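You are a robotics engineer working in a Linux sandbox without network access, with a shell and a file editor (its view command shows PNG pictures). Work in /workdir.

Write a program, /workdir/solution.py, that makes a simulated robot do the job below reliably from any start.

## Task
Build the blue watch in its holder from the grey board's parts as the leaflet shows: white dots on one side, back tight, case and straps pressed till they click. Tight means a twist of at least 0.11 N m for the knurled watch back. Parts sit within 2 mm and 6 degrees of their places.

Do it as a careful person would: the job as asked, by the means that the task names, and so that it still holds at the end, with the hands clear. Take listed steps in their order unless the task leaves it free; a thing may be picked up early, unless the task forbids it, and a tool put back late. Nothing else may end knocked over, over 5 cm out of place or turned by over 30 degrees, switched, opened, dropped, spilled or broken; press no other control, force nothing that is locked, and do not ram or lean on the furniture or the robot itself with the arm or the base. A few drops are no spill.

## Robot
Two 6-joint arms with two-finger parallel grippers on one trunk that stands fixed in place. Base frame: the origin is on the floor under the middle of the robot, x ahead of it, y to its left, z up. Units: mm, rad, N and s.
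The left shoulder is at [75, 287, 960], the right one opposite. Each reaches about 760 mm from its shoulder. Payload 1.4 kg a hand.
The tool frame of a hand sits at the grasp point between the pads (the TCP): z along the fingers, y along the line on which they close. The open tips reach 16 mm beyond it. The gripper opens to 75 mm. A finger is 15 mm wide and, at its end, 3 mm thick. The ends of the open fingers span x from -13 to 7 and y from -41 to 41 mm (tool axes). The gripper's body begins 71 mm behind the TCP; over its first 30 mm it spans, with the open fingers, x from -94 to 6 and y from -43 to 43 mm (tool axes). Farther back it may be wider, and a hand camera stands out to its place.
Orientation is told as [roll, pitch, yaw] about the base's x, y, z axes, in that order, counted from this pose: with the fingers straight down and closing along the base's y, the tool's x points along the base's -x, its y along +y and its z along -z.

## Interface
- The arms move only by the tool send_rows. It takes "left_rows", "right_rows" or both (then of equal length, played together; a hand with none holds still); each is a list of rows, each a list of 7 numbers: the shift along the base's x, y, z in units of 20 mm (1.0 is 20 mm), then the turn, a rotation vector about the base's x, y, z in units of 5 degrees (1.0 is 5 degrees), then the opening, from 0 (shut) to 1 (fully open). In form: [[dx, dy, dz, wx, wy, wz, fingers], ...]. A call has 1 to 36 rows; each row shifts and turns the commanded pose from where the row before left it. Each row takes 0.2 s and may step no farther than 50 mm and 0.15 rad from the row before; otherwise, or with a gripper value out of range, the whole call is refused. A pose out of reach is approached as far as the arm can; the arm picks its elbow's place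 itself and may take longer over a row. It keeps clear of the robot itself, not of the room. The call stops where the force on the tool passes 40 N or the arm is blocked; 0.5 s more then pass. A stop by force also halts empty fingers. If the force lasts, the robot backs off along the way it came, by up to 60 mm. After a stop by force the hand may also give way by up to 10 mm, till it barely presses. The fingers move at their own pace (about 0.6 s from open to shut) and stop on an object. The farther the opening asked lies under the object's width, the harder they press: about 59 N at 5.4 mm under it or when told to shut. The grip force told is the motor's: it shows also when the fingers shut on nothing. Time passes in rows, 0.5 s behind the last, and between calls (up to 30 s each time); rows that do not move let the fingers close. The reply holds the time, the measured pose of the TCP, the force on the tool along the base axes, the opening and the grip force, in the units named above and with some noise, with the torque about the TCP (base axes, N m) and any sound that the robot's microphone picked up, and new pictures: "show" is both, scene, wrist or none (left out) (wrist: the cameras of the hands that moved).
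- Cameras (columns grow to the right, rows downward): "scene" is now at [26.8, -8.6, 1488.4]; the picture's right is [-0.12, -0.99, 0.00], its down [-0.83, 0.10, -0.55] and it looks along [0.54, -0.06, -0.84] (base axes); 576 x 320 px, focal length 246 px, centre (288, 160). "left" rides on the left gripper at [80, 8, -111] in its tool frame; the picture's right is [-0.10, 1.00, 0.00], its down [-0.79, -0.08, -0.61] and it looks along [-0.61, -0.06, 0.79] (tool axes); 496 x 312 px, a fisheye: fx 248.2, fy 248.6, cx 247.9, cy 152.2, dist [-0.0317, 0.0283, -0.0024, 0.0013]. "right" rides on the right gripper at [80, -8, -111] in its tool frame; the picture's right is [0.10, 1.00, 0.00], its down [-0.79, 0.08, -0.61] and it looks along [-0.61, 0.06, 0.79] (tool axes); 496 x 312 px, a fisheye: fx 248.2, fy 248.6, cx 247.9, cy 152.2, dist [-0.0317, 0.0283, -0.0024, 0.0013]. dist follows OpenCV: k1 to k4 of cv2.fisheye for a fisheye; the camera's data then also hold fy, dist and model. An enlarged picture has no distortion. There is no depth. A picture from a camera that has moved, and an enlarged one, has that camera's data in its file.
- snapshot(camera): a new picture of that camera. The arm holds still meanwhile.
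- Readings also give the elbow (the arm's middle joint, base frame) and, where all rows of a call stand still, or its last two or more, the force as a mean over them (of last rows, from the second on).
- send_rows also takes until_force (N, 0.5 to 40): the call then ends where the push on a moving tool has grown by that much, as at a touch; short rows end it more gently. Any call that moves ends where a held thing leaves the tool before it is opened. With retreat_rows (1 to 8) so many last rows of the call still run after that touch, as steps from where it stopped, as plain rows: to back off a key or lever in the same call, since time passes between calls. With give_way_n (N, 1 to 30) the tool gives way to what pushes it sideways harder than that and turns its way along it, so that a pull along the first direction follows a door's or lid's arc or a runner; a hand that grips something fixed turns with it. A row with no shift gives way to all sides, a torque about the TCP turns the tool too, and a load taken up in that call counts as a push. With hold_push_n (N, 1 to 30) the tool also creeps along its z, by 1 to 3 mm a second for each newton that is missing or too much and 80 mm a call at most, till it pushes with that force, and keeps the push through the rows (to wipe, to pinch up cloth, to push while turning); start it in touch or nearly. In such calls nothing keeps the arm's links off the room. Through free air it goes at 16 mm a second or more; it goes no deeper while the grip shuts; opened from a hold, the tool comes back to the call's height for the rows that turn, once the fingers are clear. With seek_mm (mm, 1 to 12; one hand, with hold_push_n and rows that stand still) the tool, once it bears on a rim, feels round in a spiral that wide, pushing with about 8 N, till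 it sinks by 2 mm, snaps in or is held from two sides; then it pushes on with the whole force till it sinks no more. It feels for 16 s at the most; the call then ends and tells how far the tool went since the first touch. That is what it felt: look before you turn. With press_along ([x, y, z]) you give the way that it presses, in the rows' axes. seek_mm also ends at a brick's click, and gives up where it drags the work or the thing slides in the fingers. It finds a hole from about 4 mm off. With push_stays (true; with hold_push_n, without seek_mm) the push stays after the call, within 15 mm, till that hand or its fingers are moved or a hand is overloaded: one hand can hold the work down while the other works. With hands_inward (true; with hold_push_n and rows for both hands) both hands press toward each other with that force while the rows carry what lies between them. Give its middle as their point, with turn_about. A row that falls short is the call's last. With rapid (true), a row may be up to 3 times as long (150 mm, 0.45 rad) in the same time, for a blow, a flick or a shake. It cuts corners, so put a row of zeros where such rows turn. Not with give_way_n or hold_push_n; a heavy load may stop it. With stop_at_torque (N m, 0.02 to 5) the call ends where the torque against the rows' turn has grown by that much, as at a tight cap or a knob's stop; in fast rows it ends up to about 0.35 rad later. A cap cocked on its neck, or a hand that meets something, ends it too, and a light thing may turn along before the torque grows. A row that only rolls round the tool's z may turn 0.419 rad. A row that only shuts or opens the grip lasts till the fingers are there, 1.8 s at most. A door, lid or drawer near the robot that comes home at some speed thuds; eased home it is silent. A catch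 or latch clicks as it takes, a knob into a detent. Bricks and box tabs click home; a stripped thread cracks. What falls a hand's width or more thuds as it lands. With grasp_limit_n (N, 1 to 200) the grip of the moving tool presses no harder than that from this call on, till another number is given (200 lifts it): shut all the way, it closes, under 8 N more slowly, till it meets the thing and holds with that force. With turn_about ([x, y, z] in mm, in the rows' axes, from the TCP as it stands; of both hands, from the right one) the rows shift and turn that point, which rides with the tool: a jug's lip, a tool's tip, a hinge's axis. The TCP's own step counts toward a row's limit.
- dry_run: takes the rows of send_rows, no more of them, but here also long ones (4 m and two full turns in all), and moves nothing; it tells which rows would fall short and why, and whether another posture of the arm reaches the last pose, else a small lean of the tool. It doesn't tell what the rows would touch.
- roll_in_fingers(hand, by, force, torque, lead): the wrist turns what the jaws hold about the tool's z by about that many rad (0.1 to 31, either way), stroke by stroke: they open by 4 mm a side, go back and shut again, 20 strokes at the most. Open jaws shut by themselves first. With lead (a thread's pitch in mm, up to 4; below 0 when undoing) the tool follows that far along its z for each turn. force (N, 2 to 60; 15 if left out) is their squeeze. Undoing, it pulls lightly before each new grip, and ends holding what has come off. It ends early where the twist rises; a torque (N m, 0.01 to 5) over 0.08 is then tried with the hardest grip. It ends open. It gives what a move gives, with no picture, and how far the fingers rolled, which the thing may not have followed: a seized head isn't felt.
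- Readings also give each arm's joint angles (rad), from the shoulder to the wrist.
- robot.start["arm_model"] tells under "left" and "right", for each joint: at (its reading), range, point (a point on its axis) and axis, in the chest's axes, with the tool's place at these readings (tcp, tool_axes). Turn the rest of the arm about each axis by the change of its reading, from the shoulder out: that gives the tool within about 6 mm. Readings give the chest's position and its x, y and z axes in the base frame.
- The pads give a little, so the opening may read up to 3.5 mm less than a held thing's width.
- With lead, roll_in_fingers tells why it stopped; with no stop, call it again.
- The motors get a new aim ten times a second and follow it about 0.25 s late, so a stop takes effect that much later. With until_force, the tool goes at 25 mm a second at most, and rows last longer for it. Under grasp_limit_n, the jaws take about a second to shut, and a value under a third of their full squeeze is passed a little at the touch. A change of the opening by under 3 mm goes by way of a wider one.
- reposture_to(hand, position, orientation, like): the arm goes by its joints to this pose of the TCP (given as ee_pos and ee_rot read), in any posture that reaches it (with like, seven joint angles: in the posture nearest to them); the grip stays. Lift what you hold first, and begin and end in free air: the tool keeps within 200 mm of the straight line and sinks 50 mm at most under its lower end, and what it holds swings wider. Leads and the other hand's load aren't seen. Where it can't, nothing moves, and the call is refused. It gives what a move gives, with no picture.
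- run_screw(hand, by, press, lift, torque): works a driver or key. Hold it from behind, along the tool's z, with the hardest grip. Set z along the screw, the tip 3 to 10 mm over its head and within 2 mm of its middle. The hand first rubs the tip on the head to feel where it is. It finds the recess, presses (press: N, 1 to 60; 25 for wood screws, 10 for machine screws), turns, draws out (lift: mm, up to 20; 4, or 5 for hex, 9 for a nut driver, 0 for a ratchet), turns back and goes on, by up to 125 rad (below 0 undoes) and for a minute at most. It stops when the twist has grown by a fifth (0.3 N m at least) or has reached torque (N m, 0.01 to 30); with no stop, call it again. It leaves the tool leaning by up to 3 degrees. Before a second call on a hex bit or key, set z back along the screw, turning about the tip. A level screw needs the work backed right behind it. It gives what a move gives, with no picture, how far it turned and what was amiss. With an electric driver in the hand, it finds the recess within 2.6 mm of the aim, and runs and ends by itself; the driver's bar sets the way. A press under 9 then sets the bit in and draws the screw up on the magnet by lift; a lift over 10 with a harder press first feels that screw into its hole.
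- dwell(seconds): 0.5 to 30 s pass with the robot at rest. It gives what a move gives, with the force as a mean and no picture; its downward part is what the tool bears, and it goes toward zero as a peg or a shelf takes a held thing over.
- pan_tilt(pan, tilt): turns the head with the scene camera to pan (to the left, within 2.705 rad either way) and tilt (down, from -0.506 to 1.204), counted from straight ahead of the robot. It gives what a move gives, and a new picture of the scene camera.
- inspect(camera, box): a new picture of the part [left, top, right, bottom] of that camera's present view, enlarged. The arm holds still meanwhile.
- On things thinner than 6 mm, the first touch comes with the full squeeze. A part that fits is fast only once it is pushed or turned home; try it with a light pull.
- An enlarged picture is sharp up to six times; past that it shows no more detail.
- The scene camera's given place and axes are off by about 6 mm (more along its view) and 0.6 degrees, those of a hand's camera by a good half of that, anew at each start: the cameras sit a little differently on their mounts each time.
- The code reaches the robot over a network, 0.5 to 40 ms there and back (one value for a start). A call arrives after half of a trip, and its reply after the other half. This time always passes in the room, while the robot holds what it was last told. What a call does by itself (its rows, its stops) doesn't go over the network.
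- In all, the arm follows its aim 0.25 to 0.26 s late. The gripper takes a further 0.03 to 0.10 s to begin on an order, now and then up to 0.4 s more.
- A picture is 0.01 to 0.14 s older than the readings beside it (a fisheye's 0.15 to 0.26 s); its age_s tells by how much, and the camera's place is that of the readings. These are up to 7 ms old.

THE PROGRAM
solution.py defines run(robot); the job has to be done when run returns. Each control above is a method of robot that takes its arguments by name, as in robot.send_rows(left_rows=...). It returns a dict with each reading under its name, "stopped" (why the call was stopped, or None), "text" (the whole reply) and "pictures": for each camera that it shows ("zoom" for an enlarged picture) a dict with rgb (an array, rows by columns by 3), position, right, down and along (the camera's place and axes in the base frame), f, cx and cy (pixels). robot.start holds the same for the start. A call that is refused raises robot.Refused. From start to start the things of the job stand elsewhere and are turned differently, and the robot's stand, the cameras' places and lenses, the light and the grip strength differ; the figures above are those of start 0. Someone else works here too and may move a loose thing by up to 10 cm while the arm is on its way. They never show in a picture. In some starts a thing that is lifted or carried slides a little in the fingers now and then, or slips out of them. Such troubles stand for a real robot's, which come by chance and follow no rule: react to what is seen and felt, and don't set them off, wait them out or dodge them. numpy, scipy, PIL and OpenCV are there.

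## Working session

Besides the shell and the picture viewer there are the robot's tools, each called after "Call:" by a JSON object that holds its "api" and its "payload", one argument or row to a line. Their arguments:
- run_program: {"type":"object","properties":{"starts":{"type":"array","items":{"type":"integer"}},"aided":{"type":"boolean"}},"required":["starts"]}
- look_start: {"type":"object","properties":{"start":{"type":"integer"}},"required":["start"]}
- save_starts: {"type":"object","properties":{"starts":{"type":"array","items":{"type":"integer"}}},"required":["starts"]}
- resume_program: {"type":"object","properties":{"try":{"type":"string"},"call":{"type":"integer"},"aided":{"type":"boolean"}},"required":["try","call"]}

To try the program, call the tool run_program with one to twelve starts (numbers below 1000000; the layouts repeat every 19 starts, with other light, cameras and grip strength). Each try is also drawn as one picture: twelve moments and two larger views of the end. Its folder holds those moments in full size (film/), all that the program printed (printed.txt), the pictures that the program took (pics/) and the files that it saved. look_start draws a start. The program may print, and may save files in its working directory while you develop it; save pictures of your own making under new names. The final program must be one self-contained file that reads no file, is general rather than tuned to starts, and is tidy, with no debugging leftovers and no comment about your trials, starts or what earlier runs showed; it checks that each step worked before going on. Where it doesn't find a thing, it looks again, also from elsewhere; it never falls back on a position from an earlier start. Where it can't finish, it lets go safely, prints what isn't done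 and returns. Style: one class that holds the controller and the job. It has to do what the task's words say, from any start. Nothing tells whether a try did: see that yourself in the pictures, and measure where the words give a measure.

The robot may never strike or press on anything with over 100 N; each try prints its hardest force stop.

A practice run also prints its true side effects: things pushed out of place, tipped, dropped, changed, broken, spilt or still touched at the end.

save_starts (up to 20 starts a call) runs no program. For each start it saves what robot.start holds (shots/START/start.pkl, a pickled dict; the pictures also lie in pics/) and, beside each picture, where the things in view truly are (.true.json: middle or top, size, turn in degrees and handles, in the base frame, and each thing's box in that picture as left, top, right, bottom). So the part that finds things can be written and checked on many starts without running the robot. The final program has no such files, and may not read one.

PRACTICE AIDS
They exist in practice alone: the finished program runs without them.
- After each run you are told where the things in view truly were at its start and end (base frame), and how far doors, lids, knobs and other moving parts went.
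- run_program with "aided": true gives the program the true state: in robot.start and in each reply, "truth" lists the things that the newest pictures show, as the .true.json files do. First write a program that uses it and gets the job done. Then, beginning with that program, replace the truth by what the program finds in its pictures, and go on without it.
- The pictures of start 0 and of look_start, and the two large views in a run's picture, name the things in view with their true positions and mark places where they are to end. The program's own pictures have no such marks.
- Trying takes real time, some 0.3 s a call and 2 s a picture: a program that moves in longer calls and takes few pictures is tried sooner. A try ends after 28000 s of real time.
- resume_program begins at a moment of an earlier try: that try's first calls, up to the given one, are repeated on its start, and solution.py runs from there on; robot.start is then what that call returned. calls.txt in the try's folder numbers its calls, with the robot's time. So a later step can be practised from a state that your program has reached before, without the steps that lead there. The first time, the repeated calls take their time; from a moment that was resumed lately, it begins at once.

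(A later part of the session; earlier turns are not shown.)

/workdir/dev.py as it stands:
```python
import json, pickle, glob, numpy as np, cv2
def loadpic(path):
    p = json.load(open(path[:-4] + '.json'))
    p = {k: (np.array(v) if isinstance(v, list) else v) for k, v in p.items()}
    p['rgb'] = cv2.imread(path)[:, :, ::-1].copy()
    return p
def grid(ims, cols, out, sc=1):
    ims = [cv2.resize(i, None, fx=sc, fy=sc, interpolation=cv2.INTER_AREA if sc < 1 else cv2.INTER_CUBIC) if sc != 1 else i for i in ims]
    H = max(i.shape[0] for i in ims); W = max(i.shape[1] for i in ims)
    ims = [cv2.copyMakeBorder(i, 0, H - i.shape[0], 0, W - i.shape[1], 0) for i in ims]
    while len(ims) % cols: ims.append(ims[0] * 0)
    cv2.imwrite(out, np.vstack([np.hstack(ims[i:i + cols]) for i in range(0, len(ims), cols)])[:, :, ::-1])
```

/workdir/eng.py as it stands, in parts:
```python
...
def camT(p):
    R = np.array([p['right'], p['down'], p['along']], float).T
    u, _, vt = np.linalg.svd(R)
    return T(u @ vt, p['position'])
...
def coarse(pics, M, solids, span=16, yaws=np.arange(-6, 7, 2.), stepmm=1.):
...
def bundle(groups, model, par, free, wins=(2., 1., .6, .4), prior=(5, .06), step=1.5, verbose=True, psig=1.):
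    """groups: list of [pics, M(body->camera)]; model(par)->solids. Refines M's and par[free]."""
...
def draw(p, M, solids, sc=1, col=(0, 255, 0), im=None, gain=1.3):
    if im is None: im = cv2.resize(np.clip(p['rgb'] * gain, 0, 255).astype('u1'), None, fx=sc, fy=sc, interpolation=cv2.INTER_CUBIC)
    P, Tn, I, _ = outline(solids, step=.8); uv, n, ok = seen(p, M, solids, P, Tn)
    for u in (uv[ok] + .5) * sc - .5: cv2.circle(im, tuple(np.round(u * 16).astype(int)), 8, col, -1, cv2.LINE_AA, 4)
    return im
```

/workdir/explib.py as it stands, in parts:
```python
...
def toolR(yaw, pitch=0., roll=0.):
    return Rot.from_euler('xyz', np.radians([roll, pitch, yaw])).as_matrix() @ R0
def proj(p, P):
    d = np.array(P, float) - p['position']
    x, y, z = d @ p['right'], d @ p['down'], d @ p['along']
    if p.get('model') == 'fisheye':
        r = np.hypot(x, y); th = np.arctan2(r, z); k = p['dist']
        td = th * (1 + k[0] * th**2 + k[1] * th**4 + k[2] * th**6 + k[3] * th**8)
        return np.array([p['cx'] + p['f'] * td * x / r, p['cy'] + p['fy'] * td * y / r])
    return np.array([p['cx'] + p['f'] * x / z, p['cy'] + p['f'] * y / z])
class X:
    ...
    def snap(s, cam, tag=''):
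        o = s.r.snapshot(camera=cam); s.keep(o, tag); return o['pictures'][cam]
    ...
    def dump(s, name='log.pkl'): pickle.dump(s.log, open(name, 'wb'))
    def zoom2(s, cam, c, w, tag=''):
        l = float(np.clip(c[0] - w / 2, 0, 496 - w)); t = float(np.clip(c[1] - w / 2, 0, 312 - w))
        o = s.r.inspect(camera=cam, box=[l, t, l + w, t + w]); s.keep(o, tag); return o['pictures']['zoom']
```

View /workdir/tmp/m.png

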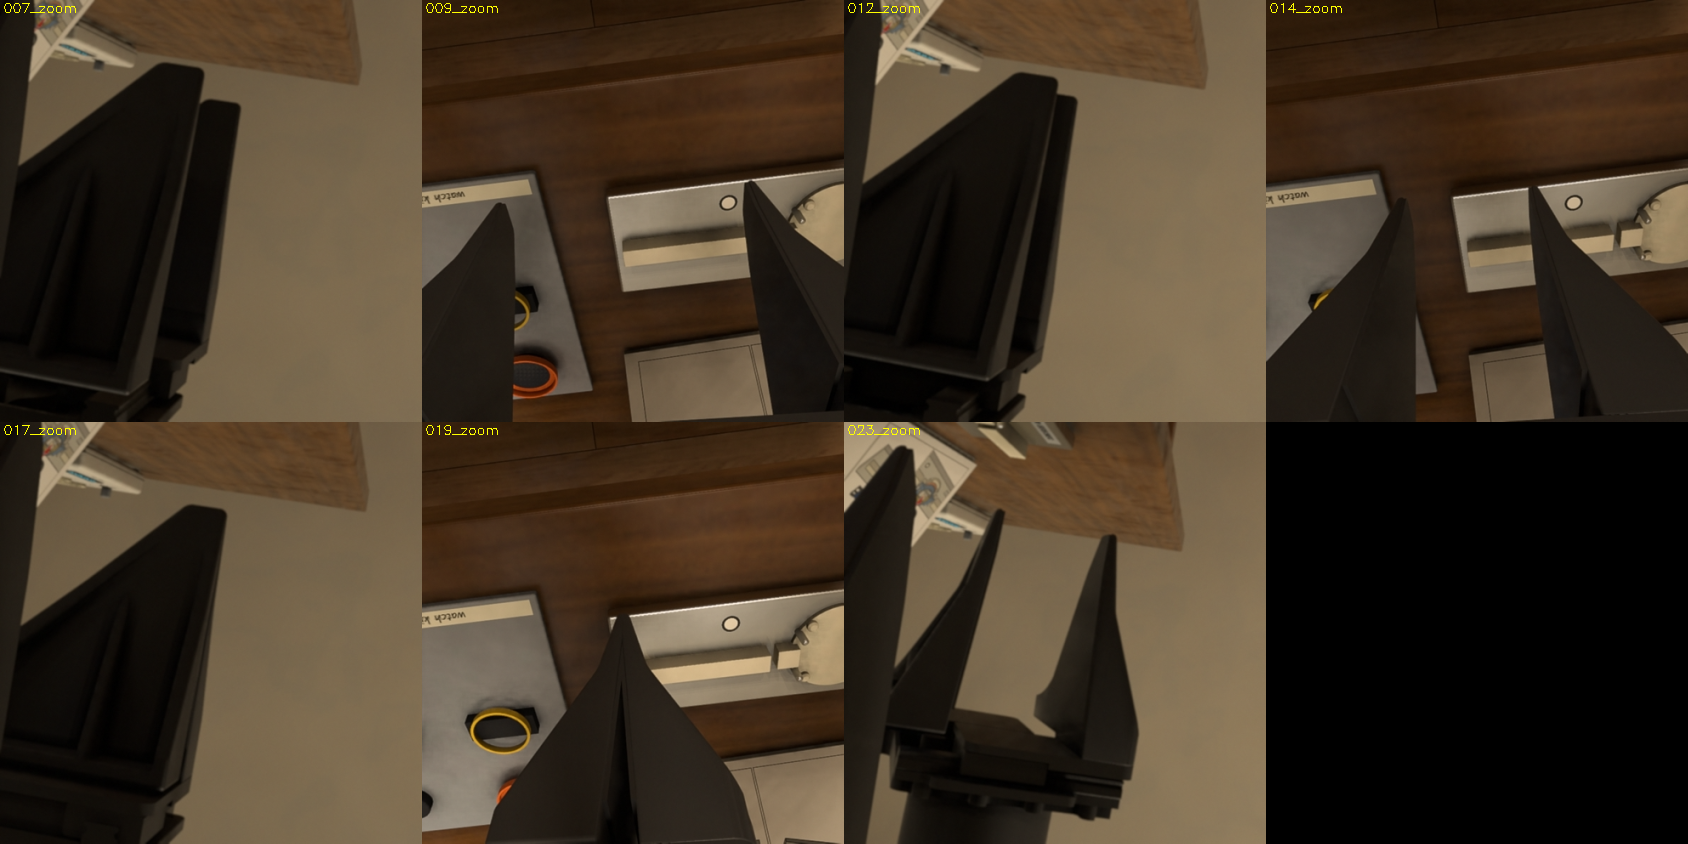

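```bash
cd /workdir; cat > kin.py <<'EOF'
import numpy as np
from scipy.spatial.transform import Rotation as Rot
R0 = np.diag([-1., 1, -1])
KP = dict(off=20., L1=264., L2=252.2, bend=.241, L3=74., tz=166.4, tx=44.)
def fk(h, q, K=KP):
    B = Rot.from_euler('z', q[0]).as_matrix(); th = q[1] + q[2] + q[3] - np.pi
    R = B @ Rot.from_euler('YXZ', [th, q[4], q[5]]).as_matrix() @ R0
    a = q[1] + q[2] - K['bend']
    r = K['off'] + K['L1'] * np.sin(q[1]) + K['L2'] * np.sin(a) - K['L3'] * np.sin(th)
    z = K['L1'] * np.cos(q[1]) + K['L2'] * np.cos(a) - K['L3'] * np.cos(th)
    M = np.eye(4); M[:3, :3] = R; M[:3, 3] = np.array([60, 300 if h == 'left' else -300, 960]) + B @ [r, 0, z] + R @ [K['tx'], 0, K['tz']]
    return M
def ik(h, M, K=KP):
    R = M[:3, :3]; W = M[:3, 3] - R @ [K['tx'], 0, K['tz']] - [60, 300 if h == 'left' else -300, 960]
    phi = np.arctan2(W[1], W[0]); th, al, be = Rot.from_matrix(Rot.from_euler('z', -phi).as_matrix() @ R @ R0).as_euler('YXZ')
    r = np.hypot(W[0], W[1]) - K['off'] + K['L3'] * np.sin(th); z = W[2] + K['L3'] * np.cos(th)
    c = (r * r + z * z - K['L1']**2 - K['L2']**2) / (2 * K['L1'] * K['L2']); e = np.arccos(np.clip(c, -1, 1))
    q1 = np.arctan2(r, z) - np.arctan2(K['L2'] * np.sin(e), K['L1'] + K['L2'] * np.cos(e)); q2 = e + K['bend']
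    return np.array([phi, q1, q2, th + np.pi - q1 - q2, al, be])
def qread(h, o):
    j = o[h + '_joint angles']; s = 1 if h == 'right' else -1
    return np.array([s * j[0], j[1], j[3], j[4], -s * (j[5] - np.pi / 2), -s * j[6]])
def Mread(h, o):
    M = np.eye(4); M[:3, :3] = Rot.from_euler('xyz', o[h + '_ee_rot']).as_matrix() @ R0; M[:3, 3] = o[h + '_ee_pos']; return M
EOF
python3 - <<'EOF'
from kin import *; import pickle, glob
from scipy.optimize import least_squares
D=[]
for f in glob.glob('runs/00[345]*/log.pkl'):
    pass
for s in range(19):
    o=pickle.load(open(f'shots/{s}/start.pkl','rb'))
    for h in ('left','right'): D.append((h,qread(h,o),Mread(h,o)))
import re
for f in glob.glob('runs/00[345]*/printed.txt'):
    for l in open(f):
        m=re.search(r'(left|right) (\[.*?\]) \[(.*?)\].* q (\[.*?\])',l)
        if m:
            h=m[1]; o={h+'_ee_pos':eval(m[2]),h+'_ee_rot':np.radians([float(v) for v in m[3].split()]),h+'_joint angles':eval(m[4])}
            D.append((h,qread(h,o),Mread(h,o)))
def res(x):
    K=dict(zip(KP,x)); return np.concatenate([fk(h,q,K)[:3,3]-M[:3,3] for h,q,M in D])
print(len(D),res(list(KP.values())).std())
r=least_squares(res,list(KP.values())); print(dict(zip(KP,r.x.round(3))),r.fun.std())
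print(np.array([ik(h,M)-q for h,q,M in D]).std(0),np.array([ik(h,M)-q for h,q,M in D]).mean(0))
EOF
cat > e4.py <<'EOF'
import sys; sys.path.insert(0, '/workdir')
from kin import fk, ik, Mread
def TT(p, R):
    M = np.eye(4); M[:3, :3] = R; M[:3, 3] = p; return M
class Y(X):
    def __init__(s, robot):
        X.__init__(s, robot); s.cmd = {h: Mread(h, s.o) for h in ('left', 'right')}; s.tr = []
    def path(s, h, Ms, tag='', **kw):
        rows = []; c = s.cmd[h]
        for M in Ms:
            w = Rot.from_matrix(M[:3, :3] @ c[:3, :3].T).as_rotvec(); d = M[:3, 3] - c[:3, 3]
            n = int(max(1, np.ceil(np.linalg.norm(d) / 30), np.ceil(np.linalg.norm(w) / 0.13)))
            rows += [[*(d / 20 / n), *(np.degrees(w) / 5 / n), s.op[h]]] * n; c = M
        s.rows(h, rows, **kw); s.cmd[h] = c
        m = Mread(h, s.o); s.tr.append((tag, h, c, m, {k: v for k, v in s.o.items() if k != 'pictures'}))
        print(tag, 't', s.o['t'], 'err', np.round(m[:3, 3] - c[:3, 3], 1), 'dq', np.round(1000 * (ik(h, m) - ik(h, c)), 1), s.o['stopped'] or '')
def run(robot):
    x = Y(robot); rng = np.random.default_rng(1); h = 'left'
    np.set_printoptions(suppress=True, linewidth=200)
    H = np.array([410, 160, 795.])
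    x.op[h] = .8
    for k in range(14):
        M = TT(H + [0, 0, 55] + rng.uniform(-1, 1, 3) * [25, 30, 15], toolR(-90 + rng.uniform(-8, 8) if k < 9 else rng.uniform(-70, 70), rng.uniform(-20, 0)))
        x.path(h, [M], 'move')
        p = x.snap(h, f'v{k}'); x.zoom2(h, proj(p, H), 140, f'v{k}')
        x.log[-1]['M'] = Mread(h, x.o); x.log[-1]['cmd'] = M
    M = TT(H + [0, 0, 50], toolR(-90)); q = ik(h, M)
    x.path(h, [M], 'move')
    for j in range(6):
        for sg in (1, -1):
            x.path(h, [fk(h, q + sg * .035 * np.eye(6)[j]), fk(h, q + sg * .035 * np.eye(6)[j]), M], f'j{j} {sg}')
    for sg in (1, -1):
        x.path(h, [fk(h, q + sg * np.array([.01, .02, .02, .035, .035, .035]))] * 2 + [M], f'all {sg}')
        p = x.snap(h, f'w{sg}'); x.zoom2(h, proj(p, H), 140, f'w{sg}'); x.log[-1]['M'] = Mread(h, x.o); x.log[-1]['cmd'] = M
    A = np.array([.008, .016, .014, .03, .02, .02])
    for rep in range(3):
        for hold in (1, 2):
            n = 16 // hold
            x.path(h, [fk(h, q + A * (-1)**(k + rep) * (1 - k / n)) for k in range(n) for _ in range(hold)] + [M], f'dither{hold}')
    x.dump(); pickle.dump(x.tr, open('tr.pkl', 'wb'))
EOF
cat explib.py e4.py > solution.py
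```

```text
116 0.26215731262862313
{'off': np.float64(19.954), 'L1': np.float64(263.916), 'L2': np.float64(252.291), 'bend': np.float64(0.24), 'L3': np.float64(73.78), 'tz': np.float64(166.449), 'tx': np.float64(43.967)} 0.2553557387238013
[0.00074639 0.00088999 0.00126939 0.00105044 0.00092382 0.00085556] [ 9.82662729e-06  1.22945477e-05  5.17080988e-04 -5.49195700e-04
 -2.50746221e-04  7.95956821e-05]
```

Call:
{"api": "run_program", "payload": {
  "starts": [2]
}}

```text
start 2: the program ran to its end; ended at 66 s after 67 calls; force stops 0; side effects: none; picture: runs/006_start2/film.png
truly, at the start (base frame, mm): orange bezel middle [510.0, -40.0, 797.0], turned -90.0 degrees; round display board middle [510.0, -210.0, 798.0], turned -90.0 degrees; yellow retaining ring middle [443.0, -40.0, 797.0], turned -90.0 degrees; blue watch case middle [477.0, -375.0, 786.0], turned -160.0 degrees; knurled watch back middle [443.0, -115.0, 798.0], turned -90.0 degrees; buckle strap middle [443.0, -199.0, 797.0], turned -90.0 degrees; holed strap middle [393.0, -152.0, 797.0], turned 90.0 degrees; watch holder middle [410.0, 160.0, 793.0], turned -90.0 degrees; watch kit board middle [455.0, -125.0, 787.0], turned -90.0 degrees; watch leaflet middle [596.0, 244.0, 913.0], turned -87.0 degrees
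truly, at the end (base frame, mm): orange bezel middle [510.0, -40.0, 797.0], turned -90.0 degrees; round display board middle [510.0, -210.0, 798.0], turned -90.0 degrees; yellow retaining ring middle [443.0, -40.0, 797.0], turned -90.0 degrees; blue watch case middle [477.0, -375.0, 786.0], turned -160.0 degrees; knurled watch back middle [443.0, -115.0, 798.0], turned -90.0 degrees; buckle strap middle [443.0, -199.0, 797.0], turned -90.0 degrees; holed strap middle [393.0, -152.0, 797.0], turned 90.0 degrees; watch holder middle [410.0, 160.0, 793.0], turned -90.0 degrees; watch leaflet middle [596.0, 244.0, 913.0], turned -87.0 degrees; watch kit board middle [455.0, -125.0, 787.0], turned -90.0 degrees; antistatic brush middle [669.0, -75.0, 786.0], turned 0.0 degrees; circuit board middle [640.0, -150.0, 790.0], turned -90.0 degrees; open watch head middle [640.0, -150.0, 789.0], turned -90.0 degrees; circuit board middle [827.0, 185.0, 795.0], turned -90.0 degrees; watch case middle [829.0, 180.0, 786.0], turned -10.0 degrees; bottom gift box lid middle [831.0, 61.0, 834.0], turned to -0.0 degrees (shut 0.0, open 150.0)
truly, parts that move: bottom gift box lid turns from 0 (shut) to 150 (open) degrees: -0 at the start, -0 to -0 on the way, -0 at the end
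move t 3.0 err [1.5 0.5 3.9] dq [-0.6 -7.4 -5.6  6.4  6.8  0.5] 
move t 4.0 err [ 1.   0.6 -2.3] dq [-1.3 10.5 -6.2  0.2  8.5  3.6] 
move t 4.8 err [0.8 1.7 3.4] dq [  6.3 -11.9   4.    0.2  -3.9  -6.1] 
move t 5.8 err [ 1.6  1.4 -2.1] dq [ 2.8  5.6  0.5 -8.5  5.7  9.1] 
move t 7.1 err [-1.   1.   1.6] dq [  4.4 -15.2  16.2  -9.4  -8.3  -2.7] 
move t 8.1 err [-2.3 -2.5 -4.8] dq [-6.5 15.8 -4.8  2.5 -3.8  8.9] 
move t 9.1 err [ 1.   2.4 -2.7] dq [ 4.1 10.2 -4.   2.8  5.1 -7.5] 
move t 10.2 err [-1.6  0.6 -1. ] dq [-3.5  4.  -3.1  8.8  8.3  2.5] 
move t 11.5 err [-0.5  0.4 -2.4] dq [  5.2   8.2  -3.6   3.5 -10.4  -1.9] 
move t 13.3 err [-1.7  1.3  2.5] dq [  1.5 -17.8  17.   -6.2  -1.7  -7. ] 
move t 16.6 err [-0.4 -1.7 -3. ] dq [-1.9 10.6 -3.1 -2.8 -6.9 -7.4] 
move t 17.6 err [ 1.  -1.3 -0.6] dq [-4.6  8.2 -9.2  2.5  3.4 -7. ] 
move t 19.1 err [-0.2  2.6  3.4] dq [  3.7 -24.4  22.2 -13.3   6.7   8.1] 
move t 20.1 err [ 1.8 -0.6  1.7] dq [-2.2 -3.4 -3.4 -3.5  3.9 -8.4] 
move t 24.3 err [-1.5  1.3 -3.2] dq [ 2.3 10.9 -2.9  4.9 -1.3  9.5] 
j0 1 t 25.5 err [-2.2  2.4 -2.9] dq [ 3.8  6.1  3.7  3.2 -1.2  5. ] 
j0 -1 t 26.6 err [-3.3 -0.1 -3. ] dq [-3.6  5.7  4.8  2.5 -1.2  3.5] 
j1 1 t 28.0 err [-2.9 -0.2 -3.3] dq [-3.8  9.8 -0.3  6.1 -0.4  2.6] 
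j1 -1 t 29.1 err [ 1.4 -1.3  6.5] dq [ -0.2 -17.8  -1.1   1.8  -2.3   2.1] 
j2 1 t 30.2 err [-2.1 -0.1  1.5] dq [-1.6 -8.1  6.2  2.7 -2.7  1.4] 
j2 -1 t 31.4 err [ 2.8 -1.8  4.5] dq [-0.4 -6.8 -9.6  2.5 -0.6  2.2] 
j3 1 t 32.5 err [-0.8  0.2  2.9] dq [-0.  -5.3 -3.9 11.  -0.9  1.8] 
j3 -1 t 33.7 err [ 0.  -0.7  2.1] dq [-0.4 -7.   1.3 -0.2 -2.6  2.2] 
j4 1 t 34.8 err [-0.1 -0.3  2.5] dq [-2.4 -6.1 -0.6  3.2  4.1  4.2] 
j4 -1 t 36.0 err [-0.4 -0.6  2.2] dq [ 0.9 -6.5 -0.3  3.5 -6.2  0.9] 
j5 1 t 37.1 err [ 0.1 -0.9  1.9] dq [ 0.6 -5.1 -1.3  1.3 -5.2  4.3] 
j5 -1 t 38.4 err [ 0.  -1.5  2.3] dq [-2.3 -5.8 -1.4  3.2 -3.5 -5.9] 
all 1 t 39.5 err [-4.2  3.2 -3.3] dq [-1.   7.8  5.3  9.5  8.3  7. ] 
all -1 t 40.8 err [-0.1 -1.3  0.9] dq [ 0.8 -1.3 -3.5  4.2 -9.8 -6.1] 
dither1 t 45.3 err [-0.3 -0.1  0.7] dq [ 0.7 -1.  -1.8  3.6 -2.7  1.1] 
dither2 t 49.4 err [-0.6 -0.6 -0.9] dq [-1.   4.5 -3.3  3.3 -2.3  2.8] 
dither1 t 53.8 err [-0.5  0.8 -0.7] dq [ 1.5  3.1 -1.6  3.9 -0.6  0.3] 
dither2 t 57.9 err [-1.4  0.1 -1. ] dq [-0.6  5.5 -4.   7.8 -1.6  3.4] 
dither1 t 62.2 err [ 1.3 -0.7  0.8] dq [  1.4   5.7 -13.    9.   -3.2   0.4] 
dither2 t 66.4 err [ 2.3 -0.6  0.9] dq [  1.8   4.7 -11.9   4.4  -0.8   0. ]
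```

```bash
cd /workdir
cat > cal_h2.py <<'EOF'
from dev import *; from eng import *; import eng
from kin import *
import cal_holder as ch
np.set_printoptions(suppress=True, linewidth=200)
L = pickle.load(open('runs/006_start2/log.pkl', 'rb'))
L0 = pickle.load(open('runs/003_start2/log.pkl', 'rb')) + pickle.load(open('runs/004_start2/log.pkl', 'rb'))
par = dict(ch.par); par.update(ph=10.4, dr=27.16, dz=13.85, bx=5.94, b0=23.84, b1=35.72, bz=19.75, rx=5.39, r0=40.5, r1=120.67, r2=120.4, rz=21.76, pg=17.4, pr=3.04, pz=16.2, pr2=2.2, pz2=17.2, dx=-22.85, dy=-60.7, d1=3.6, d2=4.8, l0=40.1, l1=110.5, l2=-29.5, l3=-20.5, px=35., py=125., pr1=3.)
def model(q):
    S = ch.model(q); S[0] = box(-q['px'], q['px'], -q['py'], q['py'], 0, q['ph'], 't')
    return S
W = T(p=[410, 160, 780]); groups = []; tags = []
for e in L:
    if e['tag'] not in tags: tags.append(e['tag'])
for tag in tags + ['holder0', 'holder90', 'holder_side']:
    pics = [e['pic'] for e in L + L0 if e['tag'] == tag]; groups.append([pics, inv(camT(pics[0])) @ W])
for g in groups: g[1] = coarse(g[0][:1], g[1], model(par), span=24)
bundle(groups, model, par, [], wins=(4, 3, 2, 1.5, 1))
free = [k for k in par if k[0] != 'i' and k not in ('ph', 'py', 'pz', 'pr1')]
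for off in (0, .5):
    eng.OFF = off
    bundle(groups, model, par, free, wins=(1, .6, .4, .4))
pickle.dump((par, [g[1] for g in groups], tags), open('tmp/h2.pkl', 'wb'))
for g, tag in zip(groups, tags):
    e = [e for e in L if e['tag'] == tag][-1]; M = e['M']; C = camT(g[0][0]); Ct = W @ inv(g[1])
    Mt = Ct @ inv(C) @ M
    print(tag, np.round(Mt[:3, 3] - M[:3, 3], 1), np.round(np.degrees(Rot.from_matrix(Mt[:3, :3] @ M[:3, :3].T).as_rotvec()), 2), 'dq', np.round(1000 * (ik('left', Mt) - ik('left', M)), 1), 'lag', np.round(1000 * (ik('left', M) - ik('left', e['cmd']))), 'cam', (inv(M) @ C)[:3, 3].round(1))
grid([draw(p, g[1], model(par)) for g in groups[:2] for p in g[0][1:]], 2, 'tmp/m.png', 1.5)
EOF
time python3 cal_h2.py
```

```text
mad [0.67, 0.49, 0.68, 1.0, 0.39, 0.91, 0.73, 0.56, 1.11, 0.37, 0.32, 0.92, 0.31, 0.42, 0.42, 0.85, 0.28, 0.67, 0.97]
dr=27.38(0.03) dz=13.67(0.03) bx=6.00(0.01) b0=23.97(0.03) b1=35.86(0.03) bz=19.45(0.03) rx=5.48(0.01) r0=40.61(0.04) r1=120.44(0.33) r2=120.76(0.22) rz=21.50(0.04) pg=17.52(0.02) pr=3.01(0.02) pr2=1.84(0.02) pz2=17.20(0.04) dx=-22.33(0.04) dy=-61.15(0.07) d1=3.59(0.04) d2=4.98(0.04) l0=40.43(0.05) l1=110.60(0.31) l2=-29.85(0.04) l3=-20.65(0.04) px=35.12(0.03)
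mad [0.52, 0.43, 0.69, 0.97, 0.4, 0.64, 0.7, 0.34, 1.09, 0.27, 0.25, 0.83, 0.26, 0.37, 0.41, 0.68, 0.26, 0.44, 0.73]
dr=27.31(0.02) dz=13.57(0.03) bx=5.99(0.01) b0=23.90(0.03) b1=35.76(0.03) bz=19.32(0.03) rx=5.45(0.01) r0=40.47(0.03) r1=120.58(0.27) r2=121.09(0.18) rz=21.37(0.03) pg=17.47(0.02) pr=3.02(0.02) pr2=1.83(0.02) pz2=17.07(0.04) dx=-22.25(0.04) dy=-60.77(0.06) d1=3.57(0.04) d2=4.97(0.03) l0=40.39(0.04) l1=110.63(0.29) l2=-29.85(0.04) l3=-20.68(0.04) px=35.02(0.03)
mad [0.52, 0.35, 0.82, 0.53, 0.31, 0.64, 0.64, 0.29, 0.92, 0.27, 0.2, 0.8, 0.33, 0.31, 0.54, 0.42, 0.57, 0.41, 0.8]
v0 [ 1.5 -0.1 -1.9] [2.53 1.46 0.55] dq [-14.3  39.8 -51.5  46.   35.7  21. ] lag [-1. -7. -6.  6.  7.  1.] cam [  81.2    7.4 -109.3]
v1 [ 3.  -0.6 -4.8] [2.46 1.33 0.15] dq [-14.9  45.8 -50.1  35.1  35.4  15.2] lag [-1. 11. -6.  0.  9.  4.] cam [  81.3    7.5 -109.4]
v2 [ 6.7  1.9 -3.4] [ 1.89  1.89 -0.28] dq [  2.1  62.  -83.4  65.8  18.5  -9. ] lag [  6. -12.   4.   0.  -4.  -6.] cam [  81.2    7.5 -109.3]
v3 [ 4.9  2.4 -3.8] [2.27 0.55 0.63] dq [ -3.1  39.3 -44.8  28.3  32.9  11.7] lag [ 3.  6.  0. -8.  6.  9.] cam [  81.3    7.6 -109.1]
v4 [ 7.7  1.9 -3. ] [ 2.17  1.97 -0.86] dq [  4.5  71.2 -98.5  75.5  17.9 -19.3] lag [  4. -15.  16.  -9.  -8.  -3.] cam [  80.5    7.4 -109.3]
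v5 [ 4.4 -0.7 -3.9] [ 3.1   2.59 -0.01] dq [  -7.6   81.6 -108.    91.3   27.1    8.6] lag [-6. 16. -5.  2. -4.  9.] cam [  80.9    7.4 -108.9]
v6 [ 6.6  2.4 -3.5] [ 3.22  2.02 -0.31] dq [ -1.6  74.9 -99.9  82.6  33.5  -5. ] lag [ 4. 10. -4.  3.  5. -8.] cam [  80.9    7.5 -109.4]
v7 [ 2.8  0.1 -3.8] [2.83 1.47 0.07] dq [-11.9  51.5 -68.8  57.7  36.3   9.9] lag [-3.  4. -3.  9.  8.  3.] cam [  81.2    7.6 -109.1]
v8 [ 5.2 -0.9 -3.6] [ 2.21  2.05 -0.07] dq [ -6.   67.2 -85.5  66.1  21.3   5. ] lag [  5.   8.  -4.   4. -10.  -2.] cam [  80.8    7.5 -109.1]
v9 [ 5.8  3.5 -2.2] [ 2.31  0.93 -0.63] dq [  0.3  46.3 -59.4  44.4  29.8 -12.7] lag [  1. -18.  17.  -6.  -2.  -7.] cam [  81.1    7.8 -109.2]
v10 [ 1.8  6.9 -3.2] [ 1.97  1.26 -0.78] dq [  7.2  28.3 -30.   27.6  22.6 -24.4] lag [-2. 11. -3. -3. -7. -7.] cam [  81.3    8.4 -108.9]
v11 [ 1.7  7.  -4.2] [ 2.22  0.94 -0.96] dq [  4.6  27.2 -21.6  17.5  30.7 -23.3] lag [-5.  8. -9.  2.  3. -7.] cam [  80.7    8.9 -109.2]
v12 [ 3.5  8.4 -3.7] [2.83 0.75 0.29] dq [  5.7  31.3 -35.4  34.6  40.8  -2. ] lag [  4. -24.  22. -13.   7.   8.] cam [  80.4    8.4 -109. ]
v13 [ 1.5  6.1 -3.9] [ 2.43  0.91 -1.  ] dq [  0.1  29.8 -33.1  31.7  34.7 -17.6] lag [-2. -3. -3. -3.  4. -8.] cam [  80.8    8.7 -108.9]
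w1 [ 5.8  2.1 -2. ] [ 2.77  1.69 -0.36] dq [ -0.9  62.4 -82.2  68.3  29.3  -4.1] lag [-1.  8.  5. 10.  8.  7.] cam [  80.7    7.4 -109. ]
w-1 [ 6.3 -1.4 -2.9] [ 1.74  0.24 -0.69] dq [ -6.7  42.4 -50.7  26.2  24.9  -5.2] lag [  1.  -1.  -3.   4. -10.  -6.] cam [  80.7    7.2 -109.2]
real	1m31.824s
user	1m43.591s
sys	0m3.849s
```

```bash
cd /workdir; cat > v.py <<'EOF'
from dev import *; from eng import *; import eng
import cal_holder as ch
eng.OFF=.5
L = pickle.load(open('runs/006_start2/log.pkl', 'rb'))
par,Ms,tags=pickle.load(open('tmp/h2.pkl','rb'))
ims=[]
for k in (2,8,11):
    for e in L:
        if e['tag']==tags[k]: ims.append(draw(e['pic'],Ms[k],ch.model(par)))
grid(ims[1::2]+ims[::2],3,'tmp/m.png',1.15)
for k in range(6):
    a,b=[e for e in L if e['tag']==tags[k]]
    print(a['pic']['position'],b['pic']['position'],a['pic']['age_s'],b['pic']['age_s'],b['M'][:3,3], a['o'].keys())
EOF
python3 v.py
```

```text
[405.6 292.1 930.4] [405.6 292.2 930.3] 0.255 0.252 [412.1 187.5 843.2] dict_keys(['stopped', 'text', 'taken'])
[413.  292.8 922.1] [413.  292.8 922. ] 0.245 0.252 [407.2 180.3 845. ] dict_keys(['stopped', 'text', 'taken'])
[421.9 269.9 934.2] [422.  270.  934.2] 0.225 0.232 [423.5 164.  848.3] dict_keys(['stopped', 'text', 'taken'])
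[424.2 244.6 930.3] [424.2 244.6 930.3] 0.226 0.233 [409.3 139.4 845. ] dict_keys(['stopped', 'text', 'taken'])
[417.4 231.2 958.5] [417.4 231.3 958.5] 0.227 0.234 [421.5 147.8 851.2] dict_keys(['stopped', 'text', 'taken'])
[435.3 240.7 946.6] [435.3 240.7 946.7] 0.251 0.224 [418.9 160.  838.5] dict_keys(['stopped', 'text', 'taken'])
```

View /workdir/tmp/m.png

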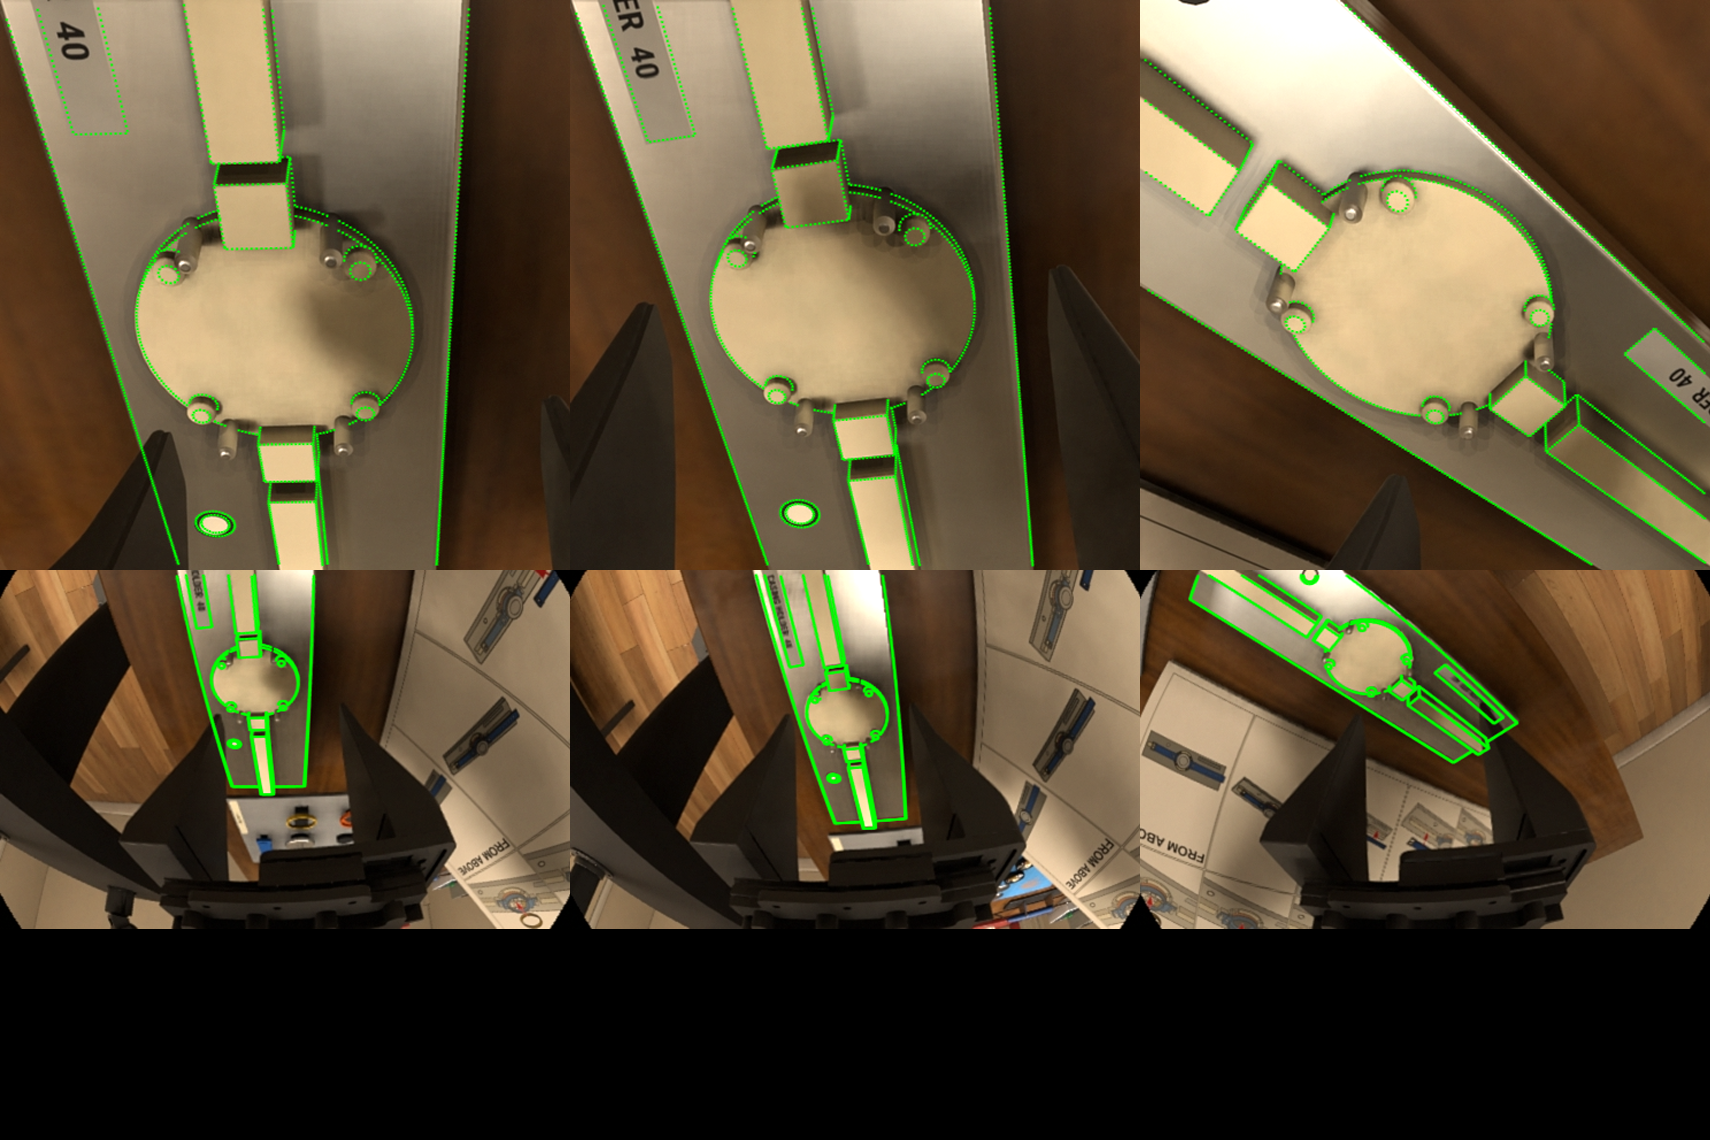

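```bash
cd /workdir; sed -n '1,/^def run/p' e4.py | head -n -1 > ylib.py; cat > e5.py <<'EOF'
import time
def run(robot):
    x = Y(robot); rng = np.random.default_rng(1); h = 'left'
    np.set_printoptions(suppress=True, linewidth=200)
    H = np.array([410, 160, 795.])
    x.op[h] = .6
    M = TT(H + [0, 0, 45], toolR(-90, -8)); q = ik(h, M)
    D = ik(h, TT(M[:3, 3] + [0, 0, 12], Rot.from_rotvec([-.01, .03, .02]).as_matrix() @ M[:3, :3])) - q
    print(q, D)
    x.path(h, [fk(h, q + 1.5 * D)], 'move')
    p = x.snap(h, 'first'); c = proj(p, H) + [0, 10]; t0 = time.time()
    def pic(tag):
        x.zoom2(h, c, 170, tag); x.log[-1]['M'] = Mread(h, x.o); x.log[-1]['cmd'] = x.cmd[h]
    D2 = np.sign(D) * np.array([.02, .03, .03, .03, .03, .03])
    for a in list(np.arange(1, -1.01, -.2)) + list(np.arange(-.8, 1.01, .2)):
        x.path(h, [fk(h, q + a * D2)] * 3, f'sweep {a:.1f}'); pic('sweep')
    for k in range(8):
        qq = ik(h, TT(M[:3, 3] + rng.uniform(-1, 1, 3) * [2, 2, 1], M[:3, :3]))
        x.path(h, [fk(h, qq + a * D) for a in [1.3, 1.3, 1.3, 1.1, .9, .7, .55, .4, .3, .2, .1, 0, 0, 0]], 'rep'); pic('rep')
    for k in range(1, 7):
        x.path(h, [fk(h, qq - k * .1 * D)] * 3, 'down'); pic('down')
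    print(time.time() - t0)
    x.dump()
EOF
cat explib.py ylib.py e5.py > solution.py
```

```text
(no output)
```

Call:
{"api": "run_program", "payload": {
  "starts": [2]
}}

```text
start 2: the program ran to its end; ended at 62 s after 72 calls; force stops 0; side effects: none; picture: runs/007_start2/film.png
truly, at the start (base frame, mm): orange bezel middle [510.0, -40.0, 797.0], turned -90.0 degrees; round display board middle [510.0, -210.0, 798.0], turned -90.0 degrees; yellow retaining ring middle [443.0, -40.0, 797.0], turned -90.0 degrees; blue watch case middle [477.0, -375.0, 786.0], turned -160.0 degrees; knurled watch back middle [443.0, -115.0, 798.0], turned -90.0 degrees; buckle strap middle [443.0, -199.0, 797.0], turned -90.0 degrees; holed strap middle [393.0, -152.0, 797.0], turned 90.0 degrees; watch holder middle [410.0, 160.0, 793.0], turned -90.0 degrees; watch kit board middle [455.0, -125.0, 787.0], turned -90.0 degrees; watch leaflet middle [596.0, 244.0, 913.0], turned -87.0 degrees
truly, at the end (base frame, mm): orange bezel middle [510.0, -40.0, 797.0], turned -90.0 degrees; round display board middle [510.0, -210.0, 798.0], turned -90.0 degrees; yellow retaining ring middle [443.0, -40.0, 797.0], turned -90.0 degrees; blue watch case middle [477.0, -375.0, 786.0], turned -160.0 degrees; knurled watch back middle [443.0, -115.0, 798.0], turned -90.0 degrees; buckle strap middle [443.0, -199.0, 797.0], turned -90.0 degrees; holed strap middle [393.0, -152.0, 797.0], turned 90.0 degrees; watch holder middle [410.0, 160.0, 793.0], turned -90.0 degrees; watch leaflet middle [596.0, 244.0, 913.0], turned -87.0 degrees; watch kit board middle [455.0, -125.0, 787.0], turned -90.0 degrees; antistatic brush middle [669.0, -75.0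, 786.0], turned 0.0 degrees; circuit board middle [640.0, -150.0, 790.0], turned -90.0 degrees; open watch head middle [640.0, -150.0, 789.0], turned -90.0 degrees; circuit board middle [827.0, 185.0, 795.0], turned -90.0 degrees; watch case middle [829.0, 180.0, 786.0], turned -10.0 degrees; bottom gift box lid middle [831.0, 61.0, 834.0], turned to -0.0 degrees (shut 0.0, open 150.0)
truly, parts that move: bottom gift box lid turns from 0 (shut) to 150 (open) degrees: -0 at the start, -0 to -0 on the way, -0 at the end
.5 -0.6 -7.   6.6 -1.3  3.6] 
sweep 0.6 t 6.7 err [ 0.  -0.4 -1. ] dq [ 0.1  5.6 -4.4  1.7 -1.6  5.5] 
sweep 0.4 t 7.9 err [ 0.1 -0.  -1.7] dq [  1.5  12.  -11.5   8.1  -1.9  10.3] 
sweep 0.2 t 9.1 err [-0.5  0.9 -3.9] dq [ 3.6 15.6 -7.3  4.2 -3.3  9.6] 
sweep 0.0 t 10.3 err [-0.7  1.2 -4. ] dq [  4.2  17.9 -10.7   9.8  -3.9   5.4] 
sweep -0.2 t 11.4 err [-0.6  0.6 -2.7] dq [ 4.3 12.6 -8.6  7.9 -7.   6.8] 
sweep -0.4 t 12.6 err [-1.2  0.9 -3.1] dq [ 4.1 10.  -2.7  3.8 -6.5  5.9] 
sweep -0.6 t 13.8 err [-1.3  1.4 -2.8] dq [ 4.5 11.7 -6.6  9.6 -4.9  6.7] 
sweep -0.8 t 15.0 err [-1.1  1.4 -3.4] dq [  4.2  16.  -10.7  12.7  -4.4   5.3] 
sweep -1.0 t 16.2 err [-1.   1.2 -2.3] dq [ 4.7 11.2 -8.2 10.6 -6.   6. ] 
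sweep -0.8 t 17.4 err [-1.   0.7 -1.9] dq [ 0.4  5.4 -0.2  2.5  0.   0.2] 
sweep -0.6 t 18.6 err [-1.5  1.  -0.8] dq [-0.1 -1.5  5.8  0.7  1.3 -5.6] 
sweep -0.4 t 19.8 err [-1.1 -0.1  0.5] dq [-3.1 -6.   7.4 -3.2  3.6 -1.4] 
sweep -0.2 t 20.9 err [-1.2 -0.1  2.4] dq [ -4.7 -12.9  10.1  -2.1   6.1  -8.1] 
sweep -0.0 t 22.1 err [-1.1  0.2  3.2] dq [ -4.6 -16.9  13.   -4.9   8.   -4.5] 
sweep 0.2 t 23.3 err [0.3 0.1 2.7] dq [-4.3 -9.5  4.  -0.8 10.1 -5.9] 
sweep 0.4 t 24.5 err [-0.2 -0.1  2.7] dq [ -3.3 -10.8   5.4  -0.6   5.5  -6.8] 
sweep 0.6 t 25.7 err [-0.4 -0.8  2.9] dq [ -6.6 -15.   11.4  -7.7   8.8  -4.7] 
sweep 0.8 t 26.9 err [-0.1 -1.2  2.9] dq [ -8.1 -11.3   5.6  -2.3  10.3  -6.5] 
sweep 1.0 t 28.0 err [-0.2 -1.1  2.5] dq [-8.7 -9.3  4.2 -1.4 12.3 -3.1] 
rep t 31.4 err [-0.2  0.1 -2.1] dq [ 1.6 11.7 -9.3  7.2 -2.6  7.9] 
rep t 34.8 err [0.4 0.6 0.7] dq [ 3.3  3.  -7.8  8.3 -3.2  3. ] 
rep t 38.2 err [0.7 0.1 0.9] dq [  2.9   5.8 -13.3  12.4  -3.8   6.2] 
rep t 41.6 err [ 0.5 -0.1 -0.5] dq [  2.5  10.2 -14.1  11.8  -4.1   7.2] 
rep t 45.0 err [ 1.5 -0.7  2.1] dq [  2.9   6.7 -20.   17.2  -5.6   7.3] 
rep t 48.4 err [2.3 0.6 3.1] dq [  6.6   1.7 -16.5  13.4  -5.3   7.3] 
rep t 51.8 err [1.1 0.3 0.8] dq [  4.7   6.3 -13.7  11.3  -5.6   7.5] 
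rep t 55.2 err [ 0.1  0.8 -0.6] dq [ 3.9  7.1 -8.9  8.9 -3.8  5.9] 
down t 56.4 err [0.  0.7 0.6] dq [  4.8   7.1 -14.   16.3  -5.9   7.1] 
down t 57.6 err [1.9 0.1 0.9] dq [  4.4   7.2 -15.5   9.8  -3.3   8.9] 
down t 58.8 err [1.8 0.2 1.5] dq [  5.4   7.5 -19.   15.2  -5.4  10. ] 
down t 59.9 err [ 0.   1.2 -0.9] dq [ 5.8  7.  -7.5  8.3 -6.2  2.5] 
down t 61.1 err [1.  0.3 0.2] dq [  4.7   7.6 -13.2  10.9  -6.2   4.3] 
down t 62.3 err [ 1.3 -0.1  1. ] dq [  4.9   7.9 -17.5  15.3  -7.5   5.5] 
81.15514993667603
```

```bash
cd /workdir; cat > cal_h3.py <<'EOF'
from dev import *; from eng import *; import eng
from kin import *
import cal_holder as ch
eng.OFF = .5
np.set_printoptions(suppress=True, linewidth=200)
L = pickle.load(open('runs/007_start2/log.pkl', 'rb'))[1:]
par = pickle.load(open('tmp/h2.pkl', 'rb'))[0]
def model(q):
    S = ch.model(q); S[0] = box(-q['px'], q['px'], -q['py'], q['py'], 0, q['ph'], 't')
    return S
W = T(p=[410, 160, 780]); groups = []; E = None
for e in L:
    C = camT(e['pic'])
    if E is None: g = [[e['pic']], coarse([e['pic']], inv(C) @ W, model(par), span=20)]
    else: g = [[e['pic']], inv(C) @ E]
    bundle([g], model, par, [], wins=(4, 3, 2, 1.5, 1, .6, .4) if E is None else (2.5, 1.5, 1, .6, .4), verbose=False)
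    E = C @ g[1]; groups.append(g)
bundle(groups, model, par, [], wins=(.4,))
out = []
for g, e in zip(groups, L):
    M = e['M']; C = camT(e['pic']); Mt = W @ inv(g[1]) @ inv(C) @ M; c = e['cmd']
    rv = lambda A, B: np.round(np.degrees(Rot.from_matrix(A[:3, :3] @ B[:3, :3].T).as_rotvec()), 2)
    print(e['tag'], 'true-read', np.round(Mt[:3, 3] - M[:3, 3], 1), rv(Mt, M), 'true-cmd', np.round(Mt[:3, 3] - c[:3, 3], 1), rv(Mt, c))
    out.append((e['tag'], c, M, Mt))
pickle.dump(out, open('tmp/h3.pkl', 'wb'))
EOF
time python3 cal_h3.py; python3 -c "import matplotlib; print(matplotlib.__version__)"
```

```text
mad [0.3, 0.32, 0.3, 0.31, 0.31, 0.3, 0.32, 0.31, 0.31, 0.32, 0.33, 0.34, 0.33, 0.34, 0.34, 0.31, 0.32, 0.31, 0.33, 0.31, 0.33, 0.35, 0.33, 0.31, 0.3, 0.31, 0.32, 0.3, 0.34, 0.32, 0.31, 0.3, 0.31, 0.34, 0.32]
sweep true-read [ 4.7 -0.3 -2.3] [ 2.65  1.75 -0.42] true-cmd [ 7.  -2.3  3.5] [ 2.72  1.21 -0.82]
sweep true-read [ 4.8  0.  -2.6] [ 2.66  1.79 -0.39] true-cmd [ 5.2 -1.1 -0.8] [ 2.58  1.8  -0.27]
sweep true-read [ 4.8  0.8 -2.7] [ 2.62  1.84 -0.23] true-cmd [ 4.9  0.3 -3.7] [2.61 2.07 0.08]
sweep true-read [ 5.2  1.8 -2.7] [ 2.58  1.84 -0.07] true-cmd [ 5.3  1.8 -4.4] [2.7 2.4 0.6]
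sweep true-read [ 5.2  2.  -2.7] [ 2.59  1.85 -0.05] true-cmd [ 4.7  2.9 -6.7] [2.73 2.63 0.71]
sweep true-read [ 5.   1.8 -3. ] [ 2.61  1.86 -0.05] true-cmd [ 4.3  3.  -7. ] [2.82 2.87 0.5 ]
sweep true-read [ 5.   1.5 -3. ] [ 2.6   1.87 -0.07] true-cmd [ 4.4  2.1 -5.7] [2.54 2.7  0.56]
sweep true-read [ 5.3  1.7 -3. ] [ 2.6   1.88 -0.02] true-cmd [ 4.1  2.7 -6.1] [2.54 2.65 0.54]
sweep true-read [ 5.2  1.9 -3. ] [ 2.59  1.82 -0.05] true-cmd [ 3.9  3.3 -5.7] [2.7  2.74 0.59]
sweep true-read [ 5.2  1.9 -3.1] [ 2.61  1.86 -0.03] true-cmd [ 4.1  3.2 -6.5] [2.83 2.92 0.51]
sweep true-read [ 5.1  1.7 -3.1] [ 2.63  1.89 -0.01] true-cmd [ 4.1  2.9 -5.4] [2.66 2.77 0.59]
sweep true-read [ 5.3  1.7 -3.1] [ 2.67  1.81 -0.1 ] true-cmd [ 4.4  2.4 -5. ] [ 2.86  2.21 -0.05]
sweep true-read [ 5.   0.5 -2.7] [ 2.71  1.76 -0.3 ] true-cmd [ 3.5  1.5 -3.5] [ 2.9   1.95 -0.61]
sweep true-read [ 4.9  0.2 -2.6] [ 2.72  1.73 -0.38] true-cmd [ 3.8  0.1 -2.1] [ 2.85  1.54 -0.63]
sweep true-read [ 4.9 -0.1 -2.4] [ 2.72  1.75 -0.4 ] true-cmd [ 3.7 -0.2 -0. ] [ 2.91  1.3  -1.12]
sweep true-read [ 4.9  0.1 -2.2] [ 2.74  1.74 -0.42] true-cmd [3.8 0.3 1. ] [ 2.93  1.07 -0.93]
sweep true-read [ 4.9 -0.1 -2.2] [ 2.71  1.72 -0.42] true-cmd [5.2 0.  0.5] [ 3.07  1.12 -0.98]
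sweep true-read [ 4.9  0.  -2.1] [ 2.69  1.7  -0.42] true-cmd [ 4.8 -0.1  0.6] [ 2.82  1.22 -0.99]
sweep true-read [ 4.9 -0.2 -2.4] [ 2.71  1.75 -0.42] true-cmd [ 4.5 -1.   0.5] [ 2.89  0.93 -1.07]
sweep true-read [ 5.1  0.1 -2.3] [ 2.7   1.72 -0.43] true-cmd [ 5.  -1.1  0.6] [ 3.03  1.03 -1.26]
sweep true-read [ 5.1  0.  -2.5] [ 2.71  1.72 -0.44] true-cmd [ 4.9 -1.1  0. ] [ 3.19  1.08 -1.12]
rep true-read [ 5.2  1.7 -2.8] [ 2.59  1.86 -0.07] true-cmd [ 5.   1.8 -4.9] [2.69 2.47 0.47]
rep true-read [ 5.4  1.8 -2.9] [ 2.58  1.88 -0.07] true-cmd [ 5.8  2.3 -2.3] [2.51 2.16 0.28]
rep true-read [ 5.3  1.7 -2.8] [ 2.59  1.85 -0.06] true-cmd [ 6.   1.7 -1.9] [2.52 2.24 0.46]
rep true-read [ 5.3  1.8 -2.8] [ 2.6   1.88 -0.05] true-cmd [ 5.8  1.7 -3.3] [2.59 2.43 0.5 ]
rep true-read [ 5.1  1.3 -2.7] [ 2.6   1.85 -0.12] true-cmd [ 6.6  0.7 -0.6] [2.41 2.23 0.45]
rep true-read [ 5.4  1.8 -2.5] [ 2.56  1.82 -0.01] true-cmd [7.7 2.4 0.6] [2.27 1.91 0.77]
rep true-read [ 5.4  1.7 -2.9] [ 2.59  1.88 -0.04] true-cmd [ 6.4  2.  -2.1] [2.41 2.26 0.65]
rep true-read [ 5.1  1.6 -2.7] [ 2.59  1.86 -0.07] true-cmd [ 5.1  2.4 -3.3] [2.57 2.36 0.49]
down true-read [ 5.2  1.6 -2.6] [ 2.6   1.85 -0.07] true-cmd [ 5.2  2.3 -2. ] [2.53 2.52 0.61]
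down true-read [ 5.5  1.8 -2.8] [ 2.6   1.86 -0.04] true-cmd [ 7.4  1.9 -1.9] [2.47 2.07 0.71]
down true-read [ 5.4  1.7 -2.8] [ 2.6   1.84 -0.04] true-cmd [ 7.2  2.  -1.3] [2.42 2.23 0.83]
down true-read [ 5.2  2.  -2.8] [ 2.62  1.87 -0.05] true-cmd [ 5.2  3.1 -3.7] [2.49 2.44 0.42]
down true-read [ 5.   1.9 -2.9] [ 2.59  1.84 -0.05] true-cmd [ 6.   2.1 -2.8] [2.4  2.29 0.46]
down true-read [ 5.1  1.9 -2.9] [ 2.59  1.85 -0.05] true-cmd [ 6.3  1.8 -1.9] [2.35 2.36 0.53]
real	0m14.237s
user	0m15.406s
sys	0m0.941s
Traceback (most recent call last):
  File "<string>", line 1, in <module>
    import matplotlib; print(matplotlib.__version__)
    ^^^^^^^^^^^^^^^^^
ModuleNotFoundError: No module named 'matplotlib'
```

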